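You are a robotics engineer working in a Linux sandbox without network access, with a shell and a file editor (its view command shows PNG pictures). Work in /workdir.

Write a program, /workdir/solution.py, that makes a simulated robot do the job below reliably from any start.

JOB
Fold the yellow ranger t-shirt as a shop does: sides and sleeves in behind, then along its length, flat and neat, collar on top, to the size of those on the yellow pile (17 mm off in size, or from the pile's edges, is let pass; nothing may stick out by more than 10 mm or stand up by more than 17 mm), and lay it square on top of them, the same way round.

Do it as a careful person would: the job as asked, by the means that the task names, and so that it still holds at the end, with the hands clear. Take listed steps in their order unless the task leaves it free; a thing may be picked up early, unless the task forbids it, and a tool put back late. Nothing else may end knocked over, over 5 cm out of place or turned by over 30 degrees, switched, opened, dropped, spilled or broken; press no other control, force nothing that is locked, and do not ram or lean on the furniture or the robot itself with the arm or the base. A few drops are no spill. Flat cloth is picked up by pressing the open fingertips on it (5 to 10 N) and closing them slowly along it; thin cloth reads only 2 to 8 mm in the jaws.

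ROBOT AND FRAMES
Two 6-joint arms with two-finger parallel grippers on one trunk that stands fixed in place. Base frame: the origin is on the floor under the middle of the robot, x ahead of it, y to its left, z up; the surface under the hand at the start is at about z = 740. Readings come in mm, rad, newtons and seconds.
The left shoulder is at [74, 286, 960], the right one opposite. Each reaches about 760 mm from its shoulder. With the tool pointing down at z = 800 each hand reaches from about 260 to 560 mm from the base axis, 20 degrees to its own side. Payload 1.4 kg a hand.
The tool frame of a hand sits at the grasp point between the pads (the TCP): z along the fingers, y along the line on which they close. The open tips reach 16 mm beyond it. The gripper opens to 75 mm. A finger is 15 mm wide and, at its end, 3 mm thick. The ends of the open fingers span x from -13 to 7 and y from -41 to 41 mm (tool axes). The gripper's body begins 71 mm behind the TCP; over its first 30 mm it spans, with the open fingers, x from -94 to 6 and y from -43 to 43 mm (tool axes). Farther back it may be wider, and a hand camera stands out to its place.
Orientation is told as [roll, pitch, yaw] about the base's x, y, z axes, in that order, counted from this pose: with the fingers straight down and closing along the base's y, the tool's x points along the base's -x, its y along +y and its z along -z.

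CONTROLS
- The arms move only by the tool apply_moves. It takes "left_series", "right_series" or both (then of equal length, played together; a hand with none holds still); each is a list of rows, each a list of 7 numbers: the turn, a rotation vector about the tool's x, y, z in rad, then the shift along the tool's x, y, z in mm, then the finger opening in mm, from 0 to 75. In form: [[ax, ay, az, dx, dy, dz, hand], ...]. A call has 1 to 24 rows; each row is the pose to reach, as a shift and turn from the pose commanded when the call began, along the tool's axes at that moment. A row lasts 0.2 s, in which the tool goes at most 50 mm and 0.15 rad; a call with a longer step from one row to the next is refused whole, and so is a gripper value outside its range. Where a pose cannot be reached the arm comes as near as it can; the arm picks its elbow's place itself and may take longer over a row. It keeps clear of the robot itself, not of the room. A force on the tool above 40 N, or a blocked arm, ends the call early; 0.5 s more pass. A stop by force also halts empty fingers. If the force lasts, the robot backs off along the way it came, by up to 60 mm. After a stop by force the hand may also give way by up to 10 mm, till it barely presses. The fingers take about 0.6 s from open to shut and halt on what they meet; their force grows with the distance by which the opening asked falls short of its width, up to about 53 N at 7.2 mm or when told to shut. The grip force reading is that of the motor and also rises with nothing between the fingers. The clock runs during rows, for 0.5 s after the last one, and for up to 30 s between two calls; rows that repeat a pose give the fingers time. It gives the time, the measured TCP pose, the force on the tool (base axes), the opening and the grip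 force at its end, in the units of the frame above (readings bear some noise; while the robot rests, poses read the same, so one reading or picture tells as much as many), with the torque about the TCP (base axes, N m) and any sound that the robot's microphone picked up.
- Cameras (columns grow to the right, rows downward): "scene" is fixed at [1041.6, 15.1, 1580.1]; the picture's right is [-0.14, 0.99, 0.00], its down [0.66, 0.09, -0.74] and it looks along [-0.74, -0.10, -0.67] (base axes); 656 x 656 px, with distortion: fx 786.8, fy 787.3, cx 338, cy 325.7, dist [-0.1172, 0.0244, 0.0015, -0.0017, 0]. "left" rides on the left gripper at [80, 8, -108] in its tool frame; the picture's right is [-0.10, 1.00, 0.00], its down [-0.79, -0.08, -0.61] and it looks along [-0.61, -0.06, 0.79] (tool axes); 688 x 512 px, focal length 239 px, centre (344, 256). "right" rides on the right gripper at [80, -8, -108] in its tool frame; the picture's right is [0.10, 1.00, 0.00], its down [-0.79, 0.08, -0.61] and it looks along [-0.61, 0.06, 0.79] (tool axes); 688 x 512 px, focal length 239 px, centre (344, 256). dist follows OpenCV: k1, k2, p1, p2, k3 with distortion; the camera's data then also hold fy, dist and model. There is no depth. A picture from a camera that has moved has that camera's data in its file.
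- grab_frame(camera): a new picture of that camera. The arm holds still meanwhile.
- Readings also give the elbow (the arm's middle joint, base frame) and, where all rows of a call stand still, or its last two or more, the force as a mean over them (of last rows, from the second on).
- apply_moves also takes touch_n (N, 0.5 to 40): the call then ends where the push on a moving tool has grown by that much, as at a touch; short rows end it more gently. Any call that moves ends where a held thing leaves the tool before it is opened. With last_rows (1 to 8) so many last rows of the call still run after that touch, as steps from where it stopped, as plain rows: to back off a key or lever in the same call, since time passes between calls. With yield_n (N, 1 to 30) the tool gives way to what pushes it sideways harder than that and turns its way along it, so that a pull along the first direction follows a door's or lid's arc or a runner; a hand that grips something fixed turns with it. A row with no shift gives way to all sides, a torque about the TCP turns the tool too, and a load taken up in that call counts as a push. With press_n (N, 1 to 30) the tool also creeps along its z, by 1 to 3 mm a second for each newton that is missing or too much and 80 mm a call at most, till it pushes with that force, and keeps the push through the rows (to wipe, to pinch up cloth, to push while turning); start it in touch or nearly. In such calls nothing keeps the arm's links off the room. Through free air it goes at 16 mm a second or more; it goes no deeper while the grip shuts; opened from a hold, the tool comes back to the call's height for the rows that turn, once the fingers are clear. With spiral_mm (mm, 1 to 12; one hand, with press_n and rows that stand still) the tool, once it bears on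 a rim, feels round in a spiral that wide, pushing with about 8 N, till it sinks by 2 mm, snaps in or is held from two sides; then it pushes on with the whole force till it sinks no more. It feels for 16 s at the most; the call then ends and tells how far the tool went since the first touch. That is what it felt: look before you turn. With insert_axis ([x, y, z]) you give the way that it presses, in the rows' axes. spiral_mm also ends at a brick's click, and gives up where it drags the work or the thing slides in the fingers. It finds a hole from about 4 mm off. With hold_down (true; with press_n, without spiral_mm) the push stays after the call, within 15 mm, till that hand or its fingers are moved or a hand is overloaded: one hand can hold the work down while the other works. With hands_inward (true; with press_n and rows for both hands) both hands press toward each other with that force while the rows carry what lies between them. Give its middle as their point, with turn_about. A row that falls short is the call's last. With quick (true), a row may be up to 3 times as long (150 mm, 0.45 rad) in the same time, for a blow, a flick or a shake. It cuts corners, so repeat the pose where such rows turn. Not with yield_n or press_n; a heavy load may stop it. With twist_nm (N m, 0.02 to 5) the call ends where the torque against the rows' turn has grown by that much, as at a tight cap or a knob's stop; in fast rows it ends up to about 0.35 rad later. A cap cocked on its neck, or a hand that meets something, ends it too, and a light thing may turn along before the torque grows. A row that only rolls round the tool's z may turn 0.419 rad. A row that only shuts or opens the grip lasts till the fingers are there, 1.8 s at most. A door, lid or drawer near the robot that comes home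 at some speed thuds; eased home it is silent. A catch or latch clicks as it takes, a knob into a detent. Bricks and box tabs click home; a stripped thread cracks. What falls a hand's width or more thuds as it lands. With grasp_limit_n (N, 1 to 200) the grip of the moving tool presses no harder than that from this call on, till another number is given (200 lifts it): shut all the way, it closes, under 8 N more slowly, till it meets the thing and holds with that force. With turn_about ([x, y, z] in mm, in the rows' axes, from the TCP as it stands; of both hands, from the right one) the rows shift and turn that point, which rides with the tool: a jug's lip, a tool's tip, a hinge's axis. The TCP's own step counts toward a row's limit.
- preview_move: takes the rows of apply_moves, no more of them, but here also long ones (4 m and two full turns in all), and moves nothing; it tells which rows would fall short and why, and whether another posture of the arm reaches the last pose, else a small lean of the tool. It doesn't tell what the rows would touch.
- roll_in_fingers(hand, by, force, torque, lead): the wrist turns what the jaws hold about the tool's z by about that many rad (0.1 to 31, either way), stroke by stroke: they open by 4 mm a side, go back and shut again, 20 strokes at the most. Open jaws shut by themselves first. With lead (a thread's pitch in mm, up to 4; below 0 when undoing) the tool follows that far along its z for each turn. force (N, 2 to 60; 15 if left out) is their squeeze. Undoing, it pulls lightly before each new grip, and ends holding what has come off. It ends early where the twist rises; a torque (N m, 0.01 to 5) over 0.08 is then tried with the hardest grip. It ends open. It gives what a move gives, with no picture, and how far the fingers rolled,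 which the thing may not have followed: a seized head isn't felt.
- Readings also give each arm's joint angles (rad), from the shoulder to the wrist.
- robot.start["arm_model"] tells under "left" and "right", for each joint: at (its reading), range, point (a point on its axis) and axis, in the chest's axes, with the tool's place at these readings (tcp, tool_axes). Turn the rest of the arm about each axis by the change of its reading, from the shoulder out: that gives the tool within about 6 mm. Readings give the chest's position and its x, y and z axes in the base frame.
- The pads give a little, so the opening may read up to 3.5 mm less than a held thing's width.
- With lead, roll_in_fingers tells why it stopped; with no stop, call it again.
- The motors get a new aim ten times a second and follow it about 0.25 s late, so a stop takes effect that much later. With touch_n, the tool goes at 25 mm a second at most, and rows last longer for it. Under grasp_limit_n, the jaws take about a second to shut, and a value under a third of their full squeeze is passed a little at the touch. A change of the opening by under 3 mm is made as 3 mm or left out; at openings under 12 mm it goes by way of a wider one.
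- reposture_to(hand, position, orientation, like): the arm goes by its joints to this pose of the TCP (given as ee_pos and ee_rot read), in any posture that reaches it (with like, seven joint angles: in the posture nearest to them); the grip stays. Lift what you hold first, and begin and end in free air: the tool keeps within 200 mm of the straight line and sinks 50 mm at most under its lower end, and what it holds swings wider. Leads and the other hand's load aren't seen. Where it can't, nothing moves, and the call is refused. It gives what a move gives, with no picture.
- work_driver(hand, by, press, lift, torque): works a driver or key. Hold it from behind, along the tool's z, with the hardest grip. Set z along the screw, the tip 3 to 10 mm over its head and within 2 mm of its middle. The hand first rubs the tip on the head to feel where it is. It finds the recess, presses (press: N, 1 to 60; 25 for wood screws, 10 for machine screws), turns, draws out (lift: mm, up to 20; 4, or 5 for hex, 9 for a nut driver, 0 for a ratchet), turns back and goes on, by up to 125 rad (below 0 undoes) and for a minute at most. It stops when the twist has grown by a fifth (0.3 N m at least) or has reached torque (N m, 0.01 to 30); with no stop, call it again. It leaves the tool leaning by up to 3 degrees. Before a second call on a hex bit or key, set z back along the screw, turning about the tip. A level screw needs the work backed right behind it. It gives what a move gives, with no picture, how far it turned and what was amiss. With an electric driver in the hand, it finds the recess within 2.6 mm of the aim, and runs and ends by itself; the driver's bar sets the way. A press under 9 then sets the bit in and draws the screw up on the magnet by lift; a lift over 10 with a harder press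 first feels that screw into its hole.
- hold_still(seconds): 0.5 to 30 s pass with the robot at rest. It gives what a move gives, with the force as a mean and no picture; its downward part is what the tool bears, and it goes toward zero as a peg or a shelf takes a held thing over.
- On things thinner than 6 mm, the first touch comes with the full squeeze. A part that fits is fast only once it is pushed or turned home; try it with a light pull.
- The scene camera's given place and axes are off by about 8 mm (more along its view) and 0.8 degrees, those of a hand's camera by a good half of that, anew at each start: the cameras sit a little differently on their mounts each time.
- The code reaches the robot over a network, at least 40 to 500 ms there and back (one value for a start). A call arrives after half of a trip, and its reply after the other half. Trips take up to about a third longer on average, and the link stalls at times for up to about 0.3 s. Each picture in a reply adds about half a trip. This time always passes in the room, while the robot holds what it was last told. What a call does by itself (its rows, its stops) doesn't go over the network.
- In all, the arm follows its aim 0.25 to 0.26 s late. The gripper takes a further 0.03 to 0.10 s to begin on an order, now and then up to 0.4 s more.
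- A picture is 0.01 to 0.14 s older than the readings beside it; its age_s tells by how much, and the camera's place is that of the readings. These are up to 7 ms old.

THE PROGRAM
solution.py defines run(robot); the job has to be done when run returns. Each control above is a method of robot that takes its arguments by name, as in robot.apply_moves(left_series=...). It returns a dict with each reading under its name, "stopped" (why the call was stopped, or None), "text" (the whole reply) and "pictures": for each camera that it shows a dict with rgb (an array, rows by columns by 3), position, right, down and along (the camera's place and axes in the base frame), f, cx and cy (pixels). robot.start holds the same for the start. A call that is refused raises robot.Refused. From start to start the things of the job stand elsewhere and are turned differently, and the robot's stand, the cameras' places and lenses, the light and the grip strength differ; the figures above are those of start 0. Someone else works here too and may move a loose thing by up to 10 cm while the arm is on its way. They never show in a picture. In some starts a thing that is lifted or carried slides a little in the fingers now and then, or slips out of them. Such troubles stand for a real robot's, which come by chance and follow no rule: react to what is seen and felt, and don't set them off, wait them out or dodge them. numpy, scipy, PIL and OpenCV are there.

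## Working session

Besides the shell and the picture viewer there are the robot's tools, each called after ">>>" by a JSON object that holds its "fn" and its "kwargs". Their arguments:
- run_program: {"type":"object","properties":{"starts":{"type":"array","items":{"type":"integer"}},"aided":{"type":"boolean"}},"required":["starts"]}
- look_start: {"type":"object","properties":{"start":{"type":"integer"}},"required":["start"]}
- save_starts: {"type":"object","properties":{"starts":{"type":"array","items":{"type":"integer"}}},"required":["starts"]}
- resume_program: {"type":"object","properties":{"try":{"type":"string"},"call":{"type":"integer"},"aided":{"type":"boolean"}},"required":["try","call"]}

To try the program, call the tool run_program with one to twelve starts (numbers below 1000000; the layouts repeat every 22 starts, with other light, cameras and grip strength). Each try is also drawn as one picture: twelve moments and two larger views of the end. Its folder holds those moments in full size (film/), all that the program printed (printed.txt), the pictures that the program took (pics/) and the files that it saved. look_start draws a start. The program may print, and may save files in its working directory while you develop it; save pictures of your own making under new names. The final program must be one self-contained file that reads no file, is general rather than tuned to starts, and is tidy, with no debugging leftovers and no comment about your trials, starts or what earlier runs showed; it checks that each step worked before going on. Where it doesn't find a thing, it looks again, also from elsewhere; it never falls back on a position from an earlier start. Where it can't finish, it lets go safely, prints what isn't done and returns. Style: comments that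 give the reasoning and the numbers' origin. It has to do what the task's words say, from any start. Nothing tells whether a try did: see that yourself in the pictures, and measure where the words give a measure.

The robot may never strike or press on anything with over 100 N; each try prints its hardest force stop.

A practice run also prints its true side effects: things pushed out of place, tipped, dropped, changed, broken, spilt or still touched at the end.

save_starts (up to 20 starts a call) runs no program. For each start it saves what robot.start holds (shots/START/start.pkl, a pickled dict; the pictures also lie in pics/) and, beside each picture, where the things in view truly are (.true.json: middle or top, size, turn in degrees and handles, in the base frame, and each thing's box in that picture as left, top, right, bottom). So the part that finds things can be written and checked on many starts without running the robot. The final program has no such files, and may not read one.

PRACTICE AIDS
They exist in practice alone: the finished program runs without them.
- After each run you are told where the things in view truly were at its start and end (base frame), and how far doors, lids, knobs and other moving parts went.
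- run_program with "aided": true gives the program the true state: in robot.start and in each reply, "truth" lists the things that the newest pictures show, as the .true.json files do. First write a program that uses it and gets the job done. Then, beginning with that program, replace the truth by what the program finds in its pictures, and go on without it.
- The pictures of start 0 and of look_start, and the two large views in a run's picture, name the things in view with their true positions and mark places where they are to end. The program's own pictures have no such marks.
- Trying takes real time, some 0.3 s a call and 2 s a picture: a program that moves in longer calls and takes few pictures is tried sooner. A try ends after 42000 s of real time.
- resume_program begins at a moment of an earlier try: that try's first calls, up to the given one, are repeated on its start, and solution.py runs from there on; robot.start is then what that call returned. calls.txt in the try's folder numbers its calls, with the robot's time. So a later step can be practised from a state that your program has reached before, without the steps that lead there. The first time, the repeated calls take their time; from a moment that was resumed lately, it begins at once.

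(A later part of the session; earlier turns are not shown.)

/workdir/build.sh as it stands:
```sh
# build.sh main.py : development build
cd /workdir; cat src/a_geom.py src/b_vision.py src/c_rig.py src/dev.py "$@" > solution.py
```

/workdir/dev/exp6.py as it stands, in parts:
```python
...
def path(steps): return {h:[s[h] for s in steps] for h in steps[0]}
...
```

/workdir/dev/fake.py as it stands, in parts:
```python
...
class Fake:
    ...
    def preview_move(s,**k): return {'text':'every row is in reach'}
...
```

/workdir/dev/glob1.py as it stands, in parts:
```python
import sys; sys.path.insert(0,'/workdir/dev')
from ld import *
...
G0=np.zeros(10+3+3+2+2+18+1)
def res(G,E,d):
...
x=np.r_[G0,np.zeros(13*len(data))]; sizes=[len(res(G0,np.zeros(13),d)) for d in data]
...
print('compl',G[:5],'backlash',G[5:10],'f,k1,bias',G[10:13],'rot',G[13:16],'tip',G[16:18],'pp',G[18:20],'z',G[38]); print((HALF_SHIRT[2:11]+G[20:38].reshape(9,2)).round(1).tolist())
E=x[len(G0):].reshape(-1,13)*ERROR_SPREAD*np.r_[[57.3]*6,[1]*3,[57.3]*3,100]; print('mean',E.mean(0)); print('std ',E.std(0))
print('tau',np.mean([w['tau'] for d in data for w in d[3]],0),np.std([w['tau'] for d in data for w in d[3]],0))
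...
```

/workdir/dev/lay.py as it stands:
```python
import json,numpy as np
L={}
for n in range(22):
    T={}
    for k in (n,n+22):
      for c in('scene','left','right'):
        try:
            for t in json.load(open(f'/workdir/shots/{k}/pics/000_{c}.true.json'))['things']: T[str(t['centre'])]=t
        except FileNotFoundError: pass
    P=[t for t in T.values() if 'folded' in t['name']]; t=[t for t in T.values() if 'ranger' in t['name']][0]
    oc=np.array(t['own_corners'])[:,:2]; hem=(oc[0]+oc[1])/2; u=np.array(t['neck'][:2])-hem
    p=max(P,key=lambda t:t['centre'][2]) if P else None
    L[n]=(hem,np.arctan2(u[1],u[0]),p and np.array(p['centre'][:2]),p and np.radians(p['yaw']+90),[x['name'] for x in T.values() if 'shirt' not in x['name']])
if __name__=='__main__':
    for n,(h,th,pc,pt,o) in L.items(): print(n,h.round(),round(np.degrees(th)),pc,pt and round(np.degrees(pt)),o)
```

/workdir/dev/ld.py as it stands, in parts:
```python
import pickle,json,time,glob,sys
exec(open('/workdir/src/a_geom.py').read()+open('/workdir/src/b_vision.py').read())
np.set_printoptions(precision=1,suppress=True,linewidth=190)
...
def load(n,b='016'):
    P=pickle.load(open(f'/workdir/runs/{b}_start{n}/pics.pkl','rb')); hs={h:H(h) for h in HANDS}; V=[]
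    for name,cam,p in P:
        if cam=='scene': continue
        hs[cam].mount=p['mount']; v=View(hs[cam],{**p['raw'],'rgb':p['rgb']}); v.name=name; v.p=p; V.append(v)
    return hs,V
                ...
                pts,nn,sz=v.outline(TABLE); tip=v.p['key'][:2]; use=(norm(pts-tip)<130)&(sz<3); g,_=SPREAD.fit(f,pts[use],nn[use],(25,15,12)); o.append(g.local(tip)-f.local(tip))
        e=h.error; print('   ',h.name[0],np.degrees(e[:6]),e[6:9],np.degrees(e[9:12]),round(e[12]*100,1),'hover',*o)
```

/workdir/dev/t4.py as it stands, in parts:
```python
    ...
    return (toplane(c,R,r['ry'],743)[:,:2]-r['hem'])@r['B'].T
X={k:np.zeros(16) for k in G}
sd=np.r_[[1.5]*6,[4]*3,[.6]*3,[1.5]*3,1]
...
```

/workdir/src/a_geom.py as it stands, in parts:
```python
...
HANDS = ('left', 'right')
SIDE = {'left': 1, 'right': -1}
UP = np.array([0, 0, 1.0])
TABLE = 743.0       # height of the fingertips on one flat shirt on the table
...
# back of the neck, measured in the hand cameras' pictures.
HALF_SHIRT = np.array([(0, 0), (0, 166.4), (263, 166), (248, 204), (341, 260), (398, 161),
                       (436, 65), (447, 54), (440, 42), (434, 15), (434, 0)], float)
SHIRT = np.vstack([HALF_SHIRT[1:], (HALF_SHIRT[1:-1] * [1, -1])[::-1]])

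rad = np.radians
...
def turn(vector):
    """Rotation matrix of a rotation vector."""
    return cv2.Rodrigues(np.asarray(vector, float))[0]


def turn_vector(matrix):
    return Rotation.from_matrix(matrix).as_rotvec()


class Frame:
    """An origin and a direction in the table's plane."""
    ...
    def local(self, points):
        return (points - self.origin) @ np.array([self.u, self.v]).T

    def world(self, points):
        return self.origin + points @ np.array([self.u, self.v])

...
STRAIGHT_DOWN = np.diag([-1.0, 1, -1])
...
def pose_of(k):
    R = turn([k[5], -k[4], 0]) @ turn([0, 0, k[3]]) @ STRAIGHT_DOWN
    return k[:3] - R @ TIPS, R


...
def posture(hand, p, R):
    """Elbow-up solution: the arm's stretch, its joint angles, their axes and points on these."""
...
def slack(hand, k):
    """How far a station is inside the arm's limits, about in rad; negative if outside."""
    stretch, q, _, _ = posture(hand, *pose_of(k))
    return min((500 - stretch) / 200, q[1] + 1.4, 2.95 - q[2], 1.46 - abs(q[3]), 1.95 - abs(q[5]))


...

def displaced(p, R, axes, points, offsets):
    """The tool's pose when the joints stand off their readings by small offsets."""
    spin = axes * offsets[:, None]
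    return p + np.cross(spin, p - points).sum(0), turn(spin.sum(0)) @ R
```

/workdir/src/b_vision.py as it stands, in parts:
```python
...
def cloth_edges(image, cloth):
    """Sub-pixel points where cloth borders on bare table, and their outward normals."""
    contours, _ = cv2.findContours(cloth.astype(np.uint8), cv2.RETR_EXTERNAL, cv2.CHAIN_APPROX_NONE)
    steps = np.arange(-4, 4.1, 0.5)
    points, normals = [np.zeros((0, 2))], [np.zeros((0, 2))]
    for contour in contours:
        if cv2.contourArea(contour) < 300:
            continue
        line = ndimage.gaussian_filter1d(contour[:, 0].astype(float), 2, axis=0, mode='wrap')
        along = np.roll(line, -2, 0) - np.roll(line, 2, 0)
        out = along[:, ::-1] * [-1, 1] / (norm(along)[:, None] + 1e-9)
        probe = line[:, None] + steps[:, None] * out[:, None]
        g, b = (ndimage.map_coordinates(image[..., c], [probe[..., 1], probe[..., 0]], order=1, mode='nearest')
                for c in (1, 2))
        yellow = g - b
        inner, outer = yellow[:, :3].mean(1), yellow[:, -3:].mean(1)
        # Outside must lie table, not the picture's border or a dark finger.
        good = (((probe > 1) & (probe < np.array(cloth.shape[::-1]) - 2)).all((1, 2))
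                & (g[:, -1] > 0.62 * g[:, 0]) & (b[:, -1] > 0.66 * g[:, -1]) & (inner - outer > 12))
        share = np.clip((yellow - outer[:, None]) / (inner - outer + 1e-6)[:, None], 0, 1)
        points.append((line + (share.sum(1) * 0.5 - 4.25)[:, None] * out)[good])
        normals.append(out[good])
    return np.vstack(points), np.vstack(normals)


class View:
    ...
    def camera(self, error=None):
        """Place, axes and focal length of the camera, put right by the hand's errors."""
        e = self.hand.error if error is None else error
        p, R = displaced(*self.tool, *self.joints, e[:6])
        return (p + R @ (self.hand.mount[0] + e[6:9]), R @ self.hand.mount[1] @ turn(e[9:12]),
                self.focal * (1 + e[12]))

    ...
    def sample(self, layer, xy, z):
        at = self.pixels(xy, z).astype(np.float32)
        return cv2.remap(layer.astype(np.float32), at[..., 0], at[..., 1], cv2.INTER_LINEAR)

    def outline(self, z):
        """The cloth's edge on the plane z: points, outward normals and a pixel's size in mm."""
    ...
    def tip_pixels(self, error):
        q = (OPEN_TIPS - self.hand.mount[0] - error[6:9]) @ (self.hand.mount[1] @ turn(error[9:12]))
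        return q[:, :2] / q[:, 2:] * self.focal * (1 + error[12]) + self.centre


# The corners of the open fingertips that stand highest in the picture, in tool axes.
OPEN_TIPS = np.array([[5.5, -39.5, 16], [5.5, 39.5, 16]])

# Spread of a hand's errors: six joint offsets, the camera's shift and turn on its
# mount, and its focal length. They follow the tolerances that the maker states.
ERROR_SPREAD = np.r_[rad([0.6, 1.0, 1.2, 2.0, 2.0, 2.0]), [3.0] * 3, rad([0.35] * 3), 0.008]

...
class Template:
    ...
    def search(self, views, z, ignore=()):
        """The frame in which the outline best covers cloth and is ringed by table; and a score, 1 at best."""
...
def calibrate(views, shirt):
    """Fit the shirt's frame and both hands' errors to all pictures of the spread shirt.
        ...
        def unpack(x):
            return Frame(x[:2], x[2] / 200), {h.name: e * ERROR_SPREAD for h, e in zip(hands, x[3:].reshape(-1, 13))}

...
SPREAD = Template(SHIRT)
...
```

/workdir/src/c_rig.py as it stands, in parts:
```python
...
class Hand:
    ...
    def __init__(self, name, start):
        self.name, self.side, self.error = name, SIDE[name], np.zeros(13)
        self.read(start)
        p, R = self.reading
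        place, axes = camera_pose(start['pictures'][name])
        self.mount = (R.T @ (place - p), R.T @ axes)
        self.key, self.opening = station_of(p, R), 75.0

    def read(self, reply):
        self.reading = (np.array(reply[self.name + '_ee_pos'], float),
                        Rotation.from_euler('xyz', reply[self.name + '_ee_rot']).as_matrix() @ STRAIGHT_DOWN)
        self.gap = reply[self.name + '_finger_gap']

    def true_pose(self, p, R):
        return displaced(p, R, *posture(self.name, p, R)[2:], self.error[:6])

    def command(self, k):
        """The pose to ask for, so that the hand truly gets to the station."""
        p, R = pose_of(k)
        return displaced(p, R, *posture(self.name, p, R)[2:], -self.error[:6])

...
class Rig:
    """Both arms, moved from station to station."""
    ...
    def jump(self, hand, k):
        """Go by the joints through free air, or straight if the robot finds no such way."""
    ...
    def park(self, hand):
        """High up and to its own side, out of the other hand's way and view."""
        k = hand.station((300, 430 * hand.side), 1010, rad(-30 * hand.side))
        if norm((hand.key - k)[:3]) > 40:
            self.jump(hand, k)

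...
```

```bash
cd /workdir && python3 - <<'E'
s=open('dev/glob1.py').read(); s=s[:s.index('if 1:\n  for i,d')]
s+='''
# linearise: residual against a camera twist, then learn which error sources have spread
names=None; blocks=[]
for i,d in enumerate(data):
    n,h,T,vs,_=d; Ei=x[len(G0)+13*i:][:13]; rows=[]; rr=[]
    for j,w in enumerate(vs):
        v=w['v']; dd=(n,h,T,[dict(w,tip=None)],None); f=lambda z:res(G,Ei+z/ERROR_SPREAD,dd)[:-13]; r0=f(np.zeros(13))
        Jf=np.array([(f(np.eye(13)[k]*st)-r0)/st for k,st in enumerate([1e-4]*6+[.01]*3+[1e-4]*4)]).T
        e=Ei*ERROR_SPREAD; c,A,_=v.camera(e); Rt=displaced(*v.tool,*v.joints,e[:6])[1]; Jt=Jf[:,6:9]@Rt.T; Jr=Jf[:,9:12]@A.T
        rot=lambda a,p:(Jr@a+Jt@np.cross(a,c-p))*np.pi/180; ax,pt=v.joints; out=np.cross(ax[1],UP); C={}
        for k in range(6): C['q%d'%(k+1)]=rot(ax[k],pt[k])
        for k in range(3): C['mt%d'%k]=Jf[:,6+k]
        for k in range(3): C['mr%d'%k]=Jf[:,9+k]*np.pi/180
        C['f']=Jf[:,12]/100
        for k in range(3): C['bt%d'%k]=Jt[:,k]
        for k in range(2): C['br%d'%k]=rot(np.eye(3)[k],pt[1])
        C['roll2']=rot(out,pt[1]); C['lat']=Jt@ax[1]; C['rad']=Jt@out
        ua=(pt[2]-pt[1])/264; fa=(pt[3]-pt[2])/252; lk=(pt[4]-pt[3])/74
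        C['L2']=Jt@ua; C['L3']=Jt@fa; C['L4']=Jt@lk; C['tw2']=rot(ua,pt[1]); C['tw3']=rot(fa,pt[2]); C['tw4']=rot(lk,pt[3]); C['x5']=rot(np.cross(ax[4],ax[5]),pt[4])
        C['fl0']=rot(Rt[:,0],pt[5]); C['fl1']=rot(Rt[:,1],pt[5])
        for k in range(1,5): C['sag%d'%(k+1)]=C['q%d'%(k+1)]*w['tau'][k]
        for k in range(6):
            for jj in range(len(vs)): C['v%d_%d'%(k+1,jj)]=C['q%d'%(k+1)]*(jj==j)
        M=np.array(list(C.values())).T; y=Jf@e-r0; wt=1/.25/np.sqrt(max(1,len(y)/40)); rows.append(M*wt); rr.append(y*wt); names=list(C)
        if w['tip'] is not None:
            t0=(v.tip_pixels(np.zeros(13))+[[G[16],G[17]],[-G[16],G[17]]]).ravel(); M=np.zeros((4,len(names)))
            for k,sc in zip(range(6,13),[1]*3+[np.pi/180]*3+[.01]): M[:,k]=(v.tip_pixels(np.eye(13)[k]*sc)-v.tip_pixels(np.zeros(13))).ravel()
            rows.append(M/3); rr.append((w['tip'].ravel()-t0)/3)
    blocks.append((np.vstack(rows),np.concatenate(rr)))
cls=[n.split('_')[0] for n in names]; var={c:(9. if c[:2] in('mt','bt','L2','L3','L4','la','ra') else .3 if c[0]=='v' else 1.) for c in cls}
for it in range(200):
    acc={c:[0,0] for c in var}; ms=[]; rs=[]
    for M,y in blocks:
        s0=np.array([var[c] for c in cls]); Sg=np.linalg.inv(M.T@M+np.diag(1/s0)); m=Sg@M.T@y; ms.append(m); rs.append(np.std(y-M@m))
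        for c,a,g in zip(cls,m,1-np.diag(Sg)/s0): acc[c][0]+=a*a; acc[c][1]+=g
    var={c:max(a/max(g,1e-9),1e-6) for c,(a,g) in acc.items()}
print({c:round(float(v**.5),2) for c,v in var.items()},np.mean(rs))
ms=np.array(ms); big=[k for k,c in enumerate(cls) if c[0]!='v' and var[c]>.1]; print([names[k] for k in big]); np.set_printoptions(precision=1,linewidth=200)
for d,m in list(zip(data,ms))[:12]: print(d[0],d[1][0],m[big])
print('mean',ms[:,big].mean(0))
'''
open('dev/glob2.py','w').write(s)
E
python3 dev/glob2.py 5 6 7 8 9 18 19 38 11 0 1 2 3 4| tail -16
```

```text
tau [ 0.    2.88  2.46  0.1  -0.01  0.  ] [0.   0.77 0.23 0.27 0.14 0.02]
{'q1': 0.77, 'q2': 0.0, 'q3': 0.48, 'q4': 2.66, 'q5': 1.36, 'q6': 2.31, 'mt0': 4.06, 'mt1': 2.64, 'mt2': 7.45, 'mr0': 0.29, 'mr1': 0.29, 'mr2': 0.18, 'f': 1.45, 'bt0': 11.03, 'bt1': 1.63, 'bt2': 0.0, 'br0': 0.0, 'br1': 0.35, 'roll2': 0.52, 'lat': 2.25, 'rad': 2.35, 'L2': 1.92, 'L3': 0.45, 'L4': 4.62, 'tw2': 0.55, 'tw3': 0.1, 'tw4': 0.21, 'x5': 0.0, 'fl0': 0.32, 'fl1': 0.0, 'sag2': 0.14, 'sag3': 0.04, 'sag4': 0.4, 'sag5': 0.51, 'v1': 0.13, 'v2': 0.16, 'v3': 0.17, 'v4': 0.29, 'v5': 0.07, 'v6': 0.14} 0.5153041158239137
['q1', 'q3', 'q4', 'q5', 'q6', 'mt0', 'mt1', 'mt2', 'f', 'bt0', 'bt1', 'br1', 'roll2', 'lat', 'rad', 'L2', 'L3', 'L4', 'tw2', 'fl0', 'sag4', 'sag5']
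44 l [  1.1   0.1  -3.6   1.8  -0.7  -6.3   3.8   3.1   1.7 -12.5   1.3  -0.3   0.7  -1.3  -0.5  -0.1  -0.1   4.7  -0.5   0.    0.1   0.2]
44 r [-1.4 -0.2  4.5 -2.1  0.6  1.4 -2.5 -9.7  1.  18.9 -0.2 -0.1 -0.4  0.7 -1.6 -2.2  0.1  1.5  0.5  0.2  0.2  0.2]
45 l [-0.3 -0.6  1.2 -2.2  0.9 -2.5 -0.3 -4.7  1.5  6.3 -0.9 -0.1  0.5  0.3 -0.5 -1.5 -0.2  3.6 -0.9 -0.3  0.2  0.4]
45 r [-0.4  0.  -1.6 -0.2 -1.1  3.1  4.1 -6.6  1.8 -5.9  1.  -0.1 -0.2  1.3 -1.8  2.4  0.1  1.9  0.4  0.3  0.2 -0. ]
47 l [ 0.3 -0.  -0.2 -1.4 -1.4  1.1  3.1 -9.5  0.5  2.2 -0.3  0.   0.1 -2.1 -2.8 -1.   0.   0.4 -0.5 -0.2  0.1 -0. ]
47 r [-1.   0.1  3.5 -2.   2.3 -0.3  5.1 -4.8  1.5 14.3 -0.9 -0.2 -0.7 -3.8 -1.8 -1.1  0.3  6.   0.4  0.1  0.3  0.2]
48 l [  0.2  -0.8   1.4   0.2  -0.5 -10.8  -3.2   6.    1.8   3.7  -0.   -0.1   0.4   1.1  -0.8  -1.4   0.    6.5  -0.3  -0.2   0.1   0.6]
48 r [-0.5 -0.1  1.   1.6  1.1  1.4  1.3 -8.7  1.4  6.8  0.9  0.1 -0.1  2.7 -2.  -1.6  0.2  0.4  0.8  0.5  0.2  0. ]
50 l [  0.7  -0.2  -3.5   0.7  -3.4   0.8   4.6  -9.2   1.2 -14.5   1.6  -0.1   0.6   0.7  -1.1  -1.9  -0.2   1.6  -0.5  -0.3   0.    0.5]
50 r [-0.4 -0.2  2.5  0.8  1.3 -7.4 -2.7  3.1  2.  11.7  1.2 -0.4 -0.6 -0.2 -2.4 -1.9  0.2  3.2  0.5  0.3  0.2  0.3]
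51 l [ 0.  -0.5  2.2 -1.5 -0.2  0.1  0.8 -0.1  1.5  8.8 -0.5 -0.2  0.4  0.6 -0.8 -1.  -0.1  6.2 -0.6 -0.   0.2  0.4]
51 r [ -0.6   0.5  -4.1  -1.6  -2.9  -1.6   1.4  -4.7   1.2 -15.8   1.9  -0.3  -0.5   1.2  -1.8   2.7  -0.1   2.8   0.2   0.2   0.   -0. ]
mean [-0.1 -0.2  0.1 -0.2  0.4 -0.1  0.8 -4.7  1.4  0.8  0.3 -0.2  0.   0.2 -1.4 -0.5 -0.   3.4 -0.1 -0.   0.2  0.2]
```

```bash
cd /workdir && python3 - <<'E'
s=open('dev/glob2.py').read()
s=s.replace("        for k in range(3): C['mt%d'%k]=Jf[:,6+k]\n","        for k in range(3): C['mt%d'%k]=Jf[:,6+k]\n",1)
s=s.replace("        M=np.array(list(C.values())).T;","""        pr,Rr=pose_of(np.array([float(os.environ['RX']),float(os.environ['RY'])*SIDE[h],760,0,0,0])); ar,qr=posture(h,pr,Rr)[2:]
        for k in range(6): C['c%d'%(k+1)]=C['q%d'%(k+1)]-Jt@np.cross(ar[k],pr-qr[k])*np.pi/180
        C['view']=Jt@A[:,2]
        M=np.array(list(C.values())).T;""")
s=s.replace("            rows.append(M/3)","            M[:,names.index('view')]=M[:,6:9]@v.hand.mount[1][:,2]\n            rows.append(M/3)")
s=s.replace("import sys; sys","import os,sys; sys").replace("[:12]: print","[:0]: print")
open('dev/glob3.py','w').write(s)
E
for r in "400 300" "400 150"; do set -- $r; RX=$1 RY=$2 python3 dev/glob3.py 5 6 7 8 9 18 19 38 11 0 1 2 3 4| tail -3; done
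```

```text
{'q1': 0.79, 'q2': 0.0, 'q3': 0.18, 'q4': 0.0, 'q5': 1.18, 'q6': 0.0, 'mt0': 2.32, 'mt1': 2.57, 'mt2': 5.75, 'mr0': 0.29, 'mr1': 0.31, 'mr2': 0.19, 'f': 1.42, 'bt0': 0.0, 'bt1': 0.0, 'bt2': 0.0, 'br0': 0.0, 'br1': 0.34, 'roll2': 0.48, 'lat': 2.23, 'rad': 0.0, 'L2': 1.41, 'L3': 0.0, 'L4': 4.23, 'tw2': 0.56, 'tw3': 0.08, 'tw4': 0.17, 'x5': 0.0, 'fl0': 0.32, 'fl1': 0.01, 'sag2': 0.11, 'sag3': 0.0, 'sag4': 0.37, 'sag5': 0.5, 'v1': 0.13, 'v2': 0.18, 'v3': 0.18, 'v4': 0.28, 'v5': 0.08, 'v6': 0.15, 'c1': 0.0, 'c2': 0.0, 'c3': 0.19, 'c4': 2.66, 'c5': 0.38, 'c6': 2.35, 'view': 5.62} 0.51669791838799
['q1', 'q5', 'mt0', 'mt1', 'mt2', 'f', 'br1', 'roll2', 'lat', 'L2', 'L4', 'tw2', 'fl0', 'sag4', 'sag5', 'c4', 'c5', 'c6']
mean [-0.1 -0.2 -0.7  0.8 -3.9  1.3 -0.2  0.   0.7 -0.4  3.2 -0.1 -0.   0.2  0.1 -0.   0.   0.4]
{'q1': 0.79, 'q2': 0.0, 'q3': 0.22, 'q4': 0.0, 'q5': 1.32, 'q6': 0.0, 'mt0': 2.31, 'mt1': 2.54, 'mt2': 5.76, 'mr0': 0.28, 'mr1': 0.32, 'mr2': 0.18, 'f': 1.43, 'bt0': 0.0, 'bt1': 2.32, 'bt2': 0.0, 'br0': 0.0, 'br1': 0.31, 'roll2': 0.5, 'lat': 2.91, 'rad': 0.16, 'L2': 1.53, 'L3': 0.0, 'L4': 4.2, 'tw2': 0.57, 'tw3': 0.09, 'tw4': 0.18, 'x5': 0.0, 'fl0': 0.33, 'fl1': 0.0, 'sag2': 0.11, 'sag3': 0.0, 'sag4': 0.41, 'sag5': 0.47, 'v1': 0.13, 'v2': 0.18, 'v3': 0.18, 'v4': 0.28, 'v5': 0.08, 'v6': 0.15, 'c1': 0.15, 'c2': 0.0, 'c3': 0.22, 'c4': 2.68, 'c5': 0.3, 'c6': 2.35, 'view': 5.64} 0.5157577018889685
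['q1', 'q5', 'mt0', 'mt1', 'mt2', 'mr1', 'f', 'bt1', 'roll2', 'lat', 'L2', 'L4', 'tw2', 'fl0', 'sag4', 'sag5', 'c4', 'c6']
mean [-0.1 -0.2 -0.7  0.8 -4.   0.1  1.3 -0.5 -0.   0.  -0.5  3.1 -0.1 -0.   0.2  0.1 -0.   0.4]
```

```bash
cd /workdir && python3 - <<'E'
import re
g=open('src/a_geom.py').read()
g=g[:g.index('def displaced(')]+'''def displaced(p, R, axes, points, error):
    """The tool's pose when the joints stand off their readings by small offsets.

    The readings are trimmed so that a hand that points straight down in front of its
    shoulder is where it reads: a fixed shift cancels the wrist's offsets there."""
    spin = axes * error[:6, None]
    trim = error[13:16] - error[3:6] @ TRIMMED[3:]
    return p + np.cross(spin, p - points).sum(0) + trim, turn(spin.sum(0)) @ R


def tool_travel(p, R):
    """How the tool of the left arm moves with each joint, in mm a rad."""
    axes, points = posture('left', p, R)[2:]
    return np.cross(axes, p - points)


TRIMMED = tool_travel(np.array([400.0, 300, 780]), STRAIGHT_DOWN)


'''
open('src/a_geom.py','w').write(g)
v=open('src/b_vision.py').read()
v=v.replace("*self.joints, e[:6])","*self.joints, e)").replace("np.zeros(13)","NO_ERROR").replace("reshape(-1, 13)","reshape(len(hands), -1)")
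v=v.replace('''# mount, and its focal length. They follow the tolerances that the maker states.
ERROR_SPREAD = np.r_[rad([0.6, 1.0, 1.2, 2.0, 2.0, 2.0]), [3.0] * 3, rad([0.35] * 3), 0.008]''','''# mount, its focal length, and a shift of the whole arm. They follow the stated
# tolerances: degrees in the wrist, millimetres and half a degree for the camera.
ERROR_SPREAD = np.r_[rad([0.8, 0.4, 0.5, 2.7, 1.5, 2.4]), 3, 3, 6, rad([0.3] * 3), 0.01, 2, 4, 2]
NO_ERROR = np.zeros(len(ERROR_SPREAD))''')
open('src/b_vision.py','w').write(v)
c=open('src/c_rig.py').read()
c=c.replace("np.zeros(13)","NO_ERROR").replace("self.error[:6]","self.error"); open('src/c_rig.py','w').write(c)
s=open('dev/ld.py').read().replace("np.zeros(13)","NO_ERROR").replace("round(e[12]*100,1),","round(e[12]*100,1),e[13:],"); open('dev/ld.py','w').write(s)
s=open('dev/glob1.py').read(); s=s[:s.index('if 1:\n  for i,d')]
s=s.replace("13*","16*").replace("[:13]","[:16]").replace("zeros(13)","zeros(16)").replace("+13]","+16]").replace("m-13","m-16").replace("(-1,13)","(-1,16)").replace("[57.3]*3,100]","[57.3]*3,100,1,1,1]")
open('dev/glob1.py','w').write(s)
E
python3 dev/glob1.py 5 6 7 8 9 18 19 38; python3 dev/glob1.py 0 1 2 3 4 5 6 7 8 9 11 13 14 15 18 19 38
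```

```text
med 0.241 rms 0.515
compl [ 0.09 -0.32  0.79  1.4  -1.07] backlash [-0.  0.  0. -0.  0.] f,k1,bias [-0.73 -0.3   0.67] rot [0.15 0.13 0.08] tip [-0.63  2.61] pp [0. 0.] z 0.0
[[264.3, 167.5], [248.2, 204.5], [342.4, 264.5], [399.1, 167.0], [438.8, 67.0], [451.2, 54.7], [442.0, 38.6], [437.3, 14.4], [436.3, -0.0]]
mean [-0.06 -0.21  0.64 -0.08 -0.1   0.47 -1.72  0.91 -1.08  0.    0.11  0.07 -0.    1.39  0.59 -0.49]
std  [0.37 0.35 0.5  2.78 1.26 2.34 3.6  2.32 5.65 0.26 0.25 0.22 0.42 1.88 2.98 1.54]
tau [ 0.    2.88  2.46  0.1  -0.01  0.  ] [0.   0.77 0.23 0.27 0.14 0.02]
med 0.26 rms 0.55
compl [0. 0. 0. 0. 0.] backlash [0. 0. 0. 0. 0.] f,k1,bias [-0.88  0.    0.51] rot [-0.  0. -0.] tip [-0.98  5.07] pp [-0. -0.] z 0.0
[[263.8, 167.3], [247.8, 204.4], [341.6, 264.2], [398.7, 166.5], [438.7, 66.0], [451.2, 54.7], [441.5, 39.1], [436.7, 14.3], [435.8, 0.0]]
mean [-0.06  0.07  0.03 -0.12 -0.14  0.47 -2.27  0.98 -2.26 -0.03  0.1   0.06 -0.    1.01  0.32 -2.71]
std  [0.41 0.39 0.5  2.79 1.26 2.3  3.5  2.32 5.64 0.27 0.26 0.23 0.49 1.79 2.51 1.59]
tau [ 0.    2.88  2.46  0.1  -0.01  0.  ] [0.   0.77 0.23 0.27 0.14 0.02]
```

```bash
cd /workdir && python3 - <<'E'
g=open('src/a_geom.py').read()
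a=g.index('HALF_SHIRT = '); b=g.index('SHIRT = np.vstack')
g=g[:a]+'''HALF_SHIRT = np.array([(0, 0), (0, 166.4), (264, 167), (248, 204), (342, 264), (399, 166),
                       (438, 66), (450, 55), (441, 39), (436, 14), (435, 0)], float)
'''+g[b:]
open('src/a_geom.py','w').write(g)
v=open('src/b_vision.py').read()
v=v.replace("[[5.5, -39.5, 16], [5.5, 39.5, 16]]","[[3.0, -39.3, 16], [3.0, 39.3, 16]]").replace("* 0.5 - 4.25)","* 0.5 - 3.8)")
open('src/b_vision.py','w').write(v)
E
python3 dev/ld.py | grep -v "^63" | sed 's/\[[^]]*\] \[[^]]*\] \[[^]]*\] \(-\?[0-9.]*\) \[[^]]*\] hover/f \1/' | paste - - - | cut -c1-190 | head -12
cat > /tmp/m.py <<'E'
import sys; sys.path.insert(0,'/workdir/dev')
from ld import *
ims=[]
for n in (44,48,56,64):
    hs,V=load(n); f,sc=SPREAD.search(V[:2],TABLE); f=calibrate(V[:2],f); f=calibrate(V[:16],f); hem,th,pc,pth,_=L[n%22]; T=Frame(pc,pth)
    for v in [v for v in V[16:] if v.name=='main']:
        g=T.world(np.stack(np.mgrid[160:-160:-1,140:-140:-1],-1).astype(float)); im=np.clip(v.sample(v.p['rgb'][...,::-1],g,797),0,255).astype(np.uint8).copy()
        cv2.rectangle(im,(140-94,160-114),(140+94,160+114),(0,0,255))
        for a,b in T.local(v.outline(797)[0]):
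            if abs(a)<158 and abs(b)<138: im[int(160-a),int(140-b)]=(255,0,0)
        ims.append(im)
cv2.imwrite('dev/m.png',np.vstack([np.hstack(ims[i:i+6]) for i in (0,6)]))
E
python3 /tmp/m.py
```

```text
44 shirt [4.  3.8] 0.6 t2.1	    l f -1.6 [-1.4  2.6] [ 7.4 -4.1] [4.1 1.8]	    r f -2.5 [-3.6  0.1] [2.1 7.8] [-1.6  2.6]
45 shirt [ 1.8 -0.6] 0.0 t1.7	    l f -2.2 [-1.1  2.8] [0.9 0.8] [2.6 3.6]	    r f -1.3 [-3.1 -1. ] [0.1 0.7] [-1.   1.1]
47 shirt [ 2.4 -0.5] -0.0 t1.8	    l f -1.7 [-5.1  0.2] [ 0.5 -1.5] [-2.2  1. ]	    r f -1.4 [-1.1 -3.2] [ 0.1 -0.7] [ 2.4 -1.7]
48 shirt [2.6 1. ] -0.1 t1.5	    l f -0.9 [-2.   1.8] [1.  0.8] [4.5 2.9]	    r f -1.2 [-5.3 -0.3] [-0.7  0.7] [-0.6 -2.1]
50 shirt [ 0.9 -1. ] -0.4 t1.7	    l f -1.4 [-3.9  1.2] [-0.7 -1.5] [2.1 3.1]	    r f -1.4 [-3.3 -2.7] [-1.  1.] [ 1.  -1.1]
51 shirt [ 1.1 -2.3] 0.1 t1.9	    l f -1.2 [-0.6  2.9] [0.7 1.8] [4.3 4.1]	    r f -0.9 [-1.9 -0.3] [6.9 0.7] [-1.7  4.1]
55 shirt [ 4.4 -2.5] -0.4 t2.0	    l f -0.9 [-2.7  2.2] [ 0.  -0.5] [0.9 2.3]	    r f -1.2 [-0.8  0.6] [0.4 2.8] [0.1 0.4]
56 shirt [ 1.1 -0.8] -0.2 t1.9	    l f -1.4 [-5.1 -0.5] [-0.7 -1.5] [ 0.5 -1.6]	    r f -1.8 [-1.  -2.3] [ 0.4 -0.3] [ 3.5 -1.4]
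58 shirt [ 2.  -0.2] -0.3 t1.9	    l f -1.8 [-4.2  2.2] [-1.3 -2.5] [0.1 3.1]	    r f -0.9 [-1.7  1.5] [1.  3.9] [0.9 0.3]
59 shirt [ 1.6 -0.3] -0.0 t1.9	    l f -1.3 [-0.5  1.4] [1.  0.5] [5.5 3.1]	    r f -1.4 [-5.3  1.5] [-1.3  2.4] [-0.8  4. ]
    l f -1.5 [0. 0.] [-20.6  -3. ] [0. 0.]	    r f -1.2	64 shirt [-1.6 -5.2] -0.2 t2.0
    l f -0.7 [0.9 1.6] [3.  0.3] [7.4 2.5]	    r f -2.0 [ 4.9 -3.4] [-21.9  -0. ] [21.4 -3.6]	
```

View /workdir/dev/m.png

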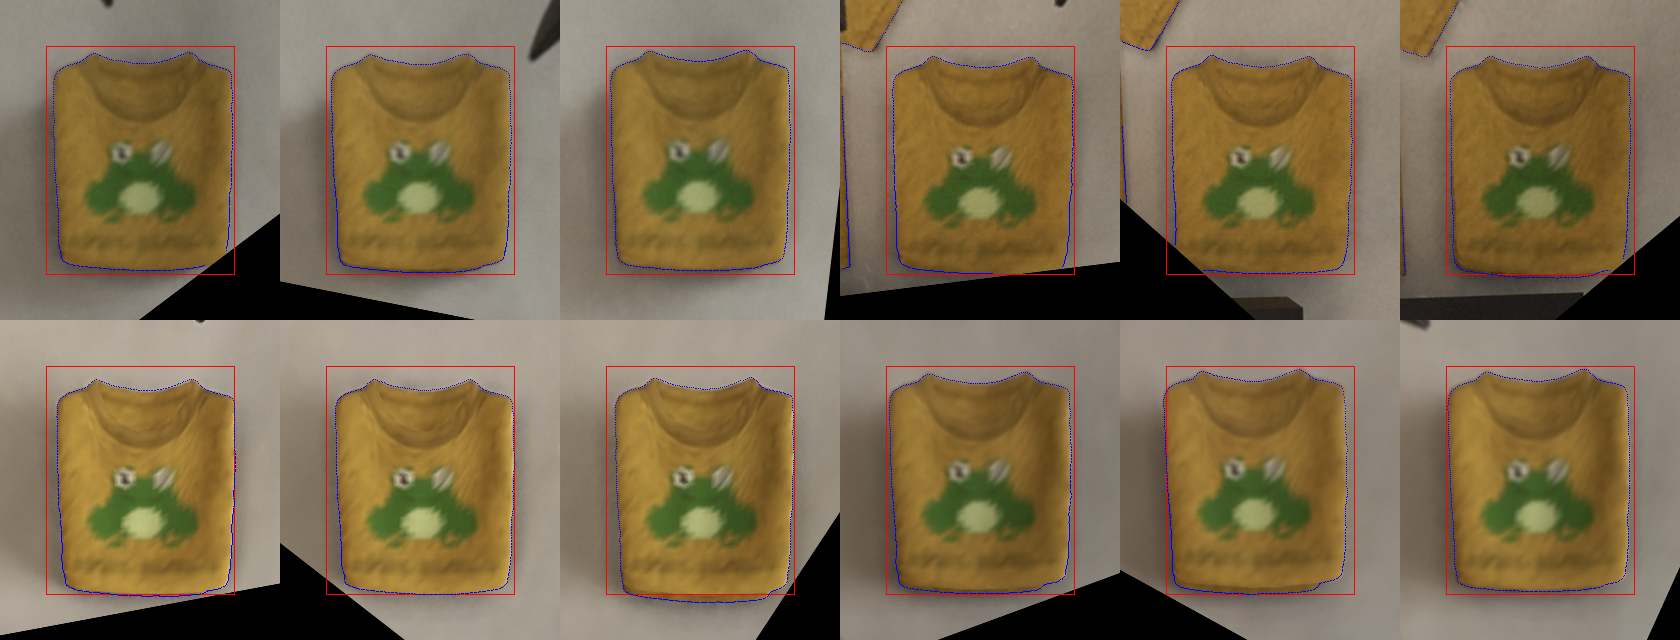

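```bash
cd /workdir && cat > /tmp/m.py <<'E'
import sys; sys.path.insert(0,'/workdir/dev')
from ld import *
np.set_printoptions(precision=3)
for n in (0,1,5):
    st=pickle.load(open(f'/workdir/shots/{n}/start.pkl','rb'))
    for h in HANDS:
        R=Rotation.from_euler('xyz',st[h+'_ee_rot']).as_matrix()@STRAIGHT_DOWN
        print(h,posture(h,np.array(st[h+'_ee_pos']),R)[1],st[h+'_joint angles'])
print(st['arm_model']['left']['range'],st['arm_model']['left']['axis'],st['arm_model']['right']['axis'])
ims=[]
for n in (64,44):
    hs,V=load(n); f,sc=SPREAD.search(V[:2],TABLE); f=calibrate(V[:2],f); f=calibrate(V[:2]+V[2:6]+V[9:13],f)
    print([t for v in V for t in (v.p['truth'] or []) if 'folded' in t['name']][0])
    for v in V[9:16]:
        g=f.world(np.stack(np.mgrid[480:-40:-2,120:-320:-2],-1).astype(float)); im=np.clip(v.sample(v.p['rgb'][...,::-1],g,743),0,255).astype(np.uint8).copy()
        cv2.polylines(im,[np.c_[(120-SHIRT[:,1])/2,(480-SHIRT[:,0])/2].astype(np.int32)],True,(0,0,255)); ims.append(im)
cv2.imwrite('dev/m.png',np.vstack([np.hstack(ims[i:i+7]) for i in (0,7)]))
E
python3 /tmp/m.py
```

```text
left [-0.785  0.332  1.546  1.284  0.013 -0.781] [0.785, 0.33, 0.0, 1.548, 1.283, 1.583, 0.78]
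right [0.183 0.099 1.622 1.4   0.012 0.183] [0.183, 0.099, 0.0, 1.623, 1.4, 1.559, 0.183]
left [-0.775  0.304  1.576  1.245  0.009 -0.768] [0.775, 0.305, 0.0, 1.576, 1.244, 1.58, 0.77]
right [0.332 0.307 1.577 1.25  0.012 0.331] [0.333, 0.307, 0.0, 1.576, 1.251, 1.559, 0.332]
left [-0.53   0.252  1.647  1.235 -0.012 -0.525] [0.529, 0.251, 0.0, 1.648, 1.234, 1.559, 0.524]
right [0.308 0.275 1.617 1.237 0.011 0.306] [0.309, 0.276, 0.0, 1.616, 1.237, 1.56, 0.307]
[[-2.58309, 3.01942], [-1.53589, 2.05949], [0.0, 0.0], [0.03491, 3.05433], [-1.53589, 1.53589], [0.03491, 3.10669], [-2.05949, 2.05949]] [[0.0, 0.0, -1.0], [0.505, 0.8631, 0.0], [0.0, 0.0, 0.0], [0.505, 0.8631, 0.0], [0.505, 0.8631, 0.0], [0.8631, -0.505, 0.0072], [0.0002, 0.0147, 0.9999]] [[0.0, 0.0, 1.0], [-0.3044, 0.9525, 0.0], [0.0, 0.0, 0.0], [-0.3044, 0.9525, 0.0], [-0.3044, 0.9525, 0.0], [-0.9525, -0.3044, -0.012], [0.0083, 0.0134, -0.9999]]
{'name': 'folded yellow t-shirt', 'centre': [494.0, -552.0, 792.0], 'size': [189.0, 229.0, 21.0], 'yaw': -103.0, 'tilt': 0, 'foot_top_z': [782.0, 802.0]}
{'name': 'folded yellow t-shirt', 'centre': [354.0, -588.0, 792.0], 'size': [189.0, 229.0, 21.0], 'yaw': -120.0, 'tilt': 0, 'foot_top_z': [782.0, 802.0]}
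```

View /workdir/dev/m.png

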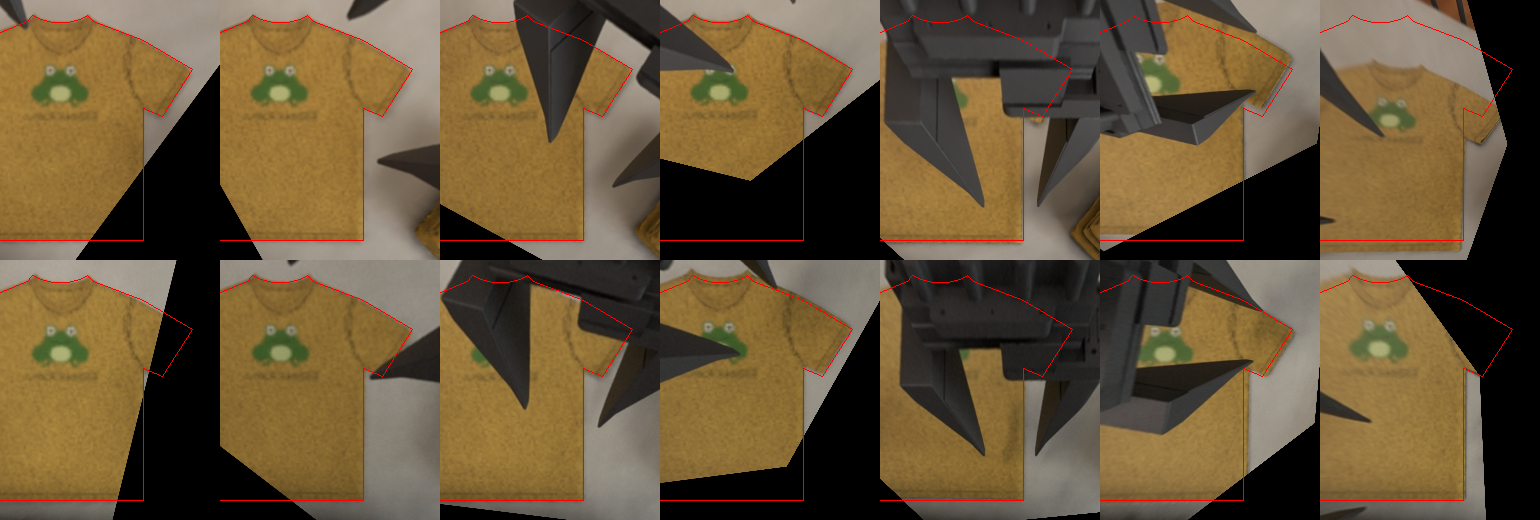

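```bash
cd /workdir && cat > src/prev_test.py <<'E'
def run(robot):
    rig=Rig(robot); h=rig.right; rig.park(rig.left)
    def ok(k):
        p0,Ra=h.command(h.key); p,R=h.command(k)
        t=robot.preview_move(right_series=[[*turn_vector(Ra.T@R).tolist(),*(Ra.T@(p-p0)).tolist(),h.opening]])['text']
        return 'every row is in reach' in t.lower(),t
    for name,y,yaw,lean in [('S',-20,0,(-l,0)) for l in (0,5,10,15)]+[('S',60,15,(-l,0)) for l in (0,10)]+[('B',-150,80,(0,0)),('B',-150,-100,(0,0)),('H',-70,90,(0,33)),('T',-470,-50,(0,0)),('T',-470,-50,(23,19)),('T',-380,-60,(26,15))]:
        z=825 if name=='T' else 741
        rig.jump(h,np.r_[330,y,z+70,rad(yaw),rad(lean)]); lo,hi=150,320; why=''
        while hi-lo>5:
            m=(lo+hi)/2; g,t=ok(np.r_[m,y,z,rad(yaw),rad(lean)])
            if g: hi=m
            else: lo=m; why=t
        print(name,y,yaw,lean,round(hi),round(slack('right',np.r_[hi,y,z,rad(yaw),rad(lean)]),2),why[40:170].replace('\n',' '))
E
bash build.sh src/prev_test.py
```

```text
(no output)
```

>>> {"fn": "run_program", "kwargs": {"starts": [72], "aided": true}}

```text
start 72: the program ran to its end; ended at 25 s after 87 calls; force stops 0; side effects: none; picture: runs/017_start72/film.png
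truly, at the start (base frame, mm): yellow ranger t-shirt middle [406.0, 2.0, 742.0], its own corners (two of the hem, then the upper outer ends) [[170.0, 161.0, 742.0], [180.0, -172.0, 742.0], [529.0, -247.0, 743.0], [513.0, 258.0, 743.0]], the middle of its top edge [609.0, 8.0, 742.0], 100% lying open; folded yellow t-shirt middle [380.0, -442.0, 792.0], turned -113.0 degrees; folded yellow t-shirt middle [387.0, -446.0, 771.0], turned -112.0 degrees; folded yellow t-shirt middle [383.0, -437.0, 750.0], turned -114.0 degrees
truly, at the end (base frame, mm): yellow ranger t-shirt middle [406.0, 2.0, 742.0], its own corners (two of the hem, then the upper outer ends) [[170.0, 161.0, 742.0], [180.0, -172.0, 742.0], [529.0, -247.0, 743.0], [513.0, 258.0, 743.0]], the middle of its top edge [609.0, 8.0, 742.0], 100% lying open; folded yellow t-shirt middle [380.0, -442.0, 792.0], turned -113.0 degrees; folded yellow t-shirt middle [387.0, -446.0, 771.0], turned -112.0 degrees; folded yellow t-shirt middle [383.0, -437.0, 750.0], turned -114.0 degrees
S -20 0 (0, 0) 171 0.82 1: the arm would meet the robot's body; short by 4.0 mm and 0.0 rad; no clear posture reaches the last pose from here; it does wit
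S -20 0 (-5, 0) 166 0.86 1: the arm would meet the robot's body; short by 4.0 mm and 0.0 rad; no clear posture reaches the last pose from here; it does wit
S -20 0 (-10, 0) 161 0.89 1: the arm would meet the robot's body; short by 6.0 mm and 0.0 rad; no clear posture reaches the last pose from here; it does wit
S -20 0 (-15, 0) 155 0.84 1: the arm would meet the robot's body; short by 6.0 mm and 0.0 rad; no clear posture reaches the last pose from here; it does wit
S 60 15 (0, 0) 187 0.55 1: the arm would meet the robot's body; short by 4.0 mm and 0.0 rad; no clear posture reaches the last pose from here; it does wit
S 60 15 (-10, 0) 174 0.49 1: the arm would meet the robot's body; short by 7.0 mm and 0.0 rad; no clear posture reaches the last pose from here; it does wit
B -150 80 (0, 0) 227 0.55 1: the arm would meet the robot's body; short by 5.0 mm and 0.0 rad; no clear posture reaches the last pose from here; it does wit
B -150 -100 (0, 0) 315 -0.21 1: joint 6 at its end (1 is at the shoulder); short by 12.0 mm and 0.0 rad; no clear posture reaches the last pose from here; it d
H -70 90 (0, 33) 227 0.31 1: the arm would meet the robot's body; short by 5.0 mm and 0.0 rad; no clear posture reaches the last pose from here; it does wit
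T -470 -50 (0, 0) 153 0.57 
T -470 -50 (23, 19) 153 0.55 
T -380 -60 (26, 15) 246 0.39 1: the arm would meet the robot's body; short by 3.0 mm and 0.0 rad; no clear posture reaches the last pose from here; it does wit
```

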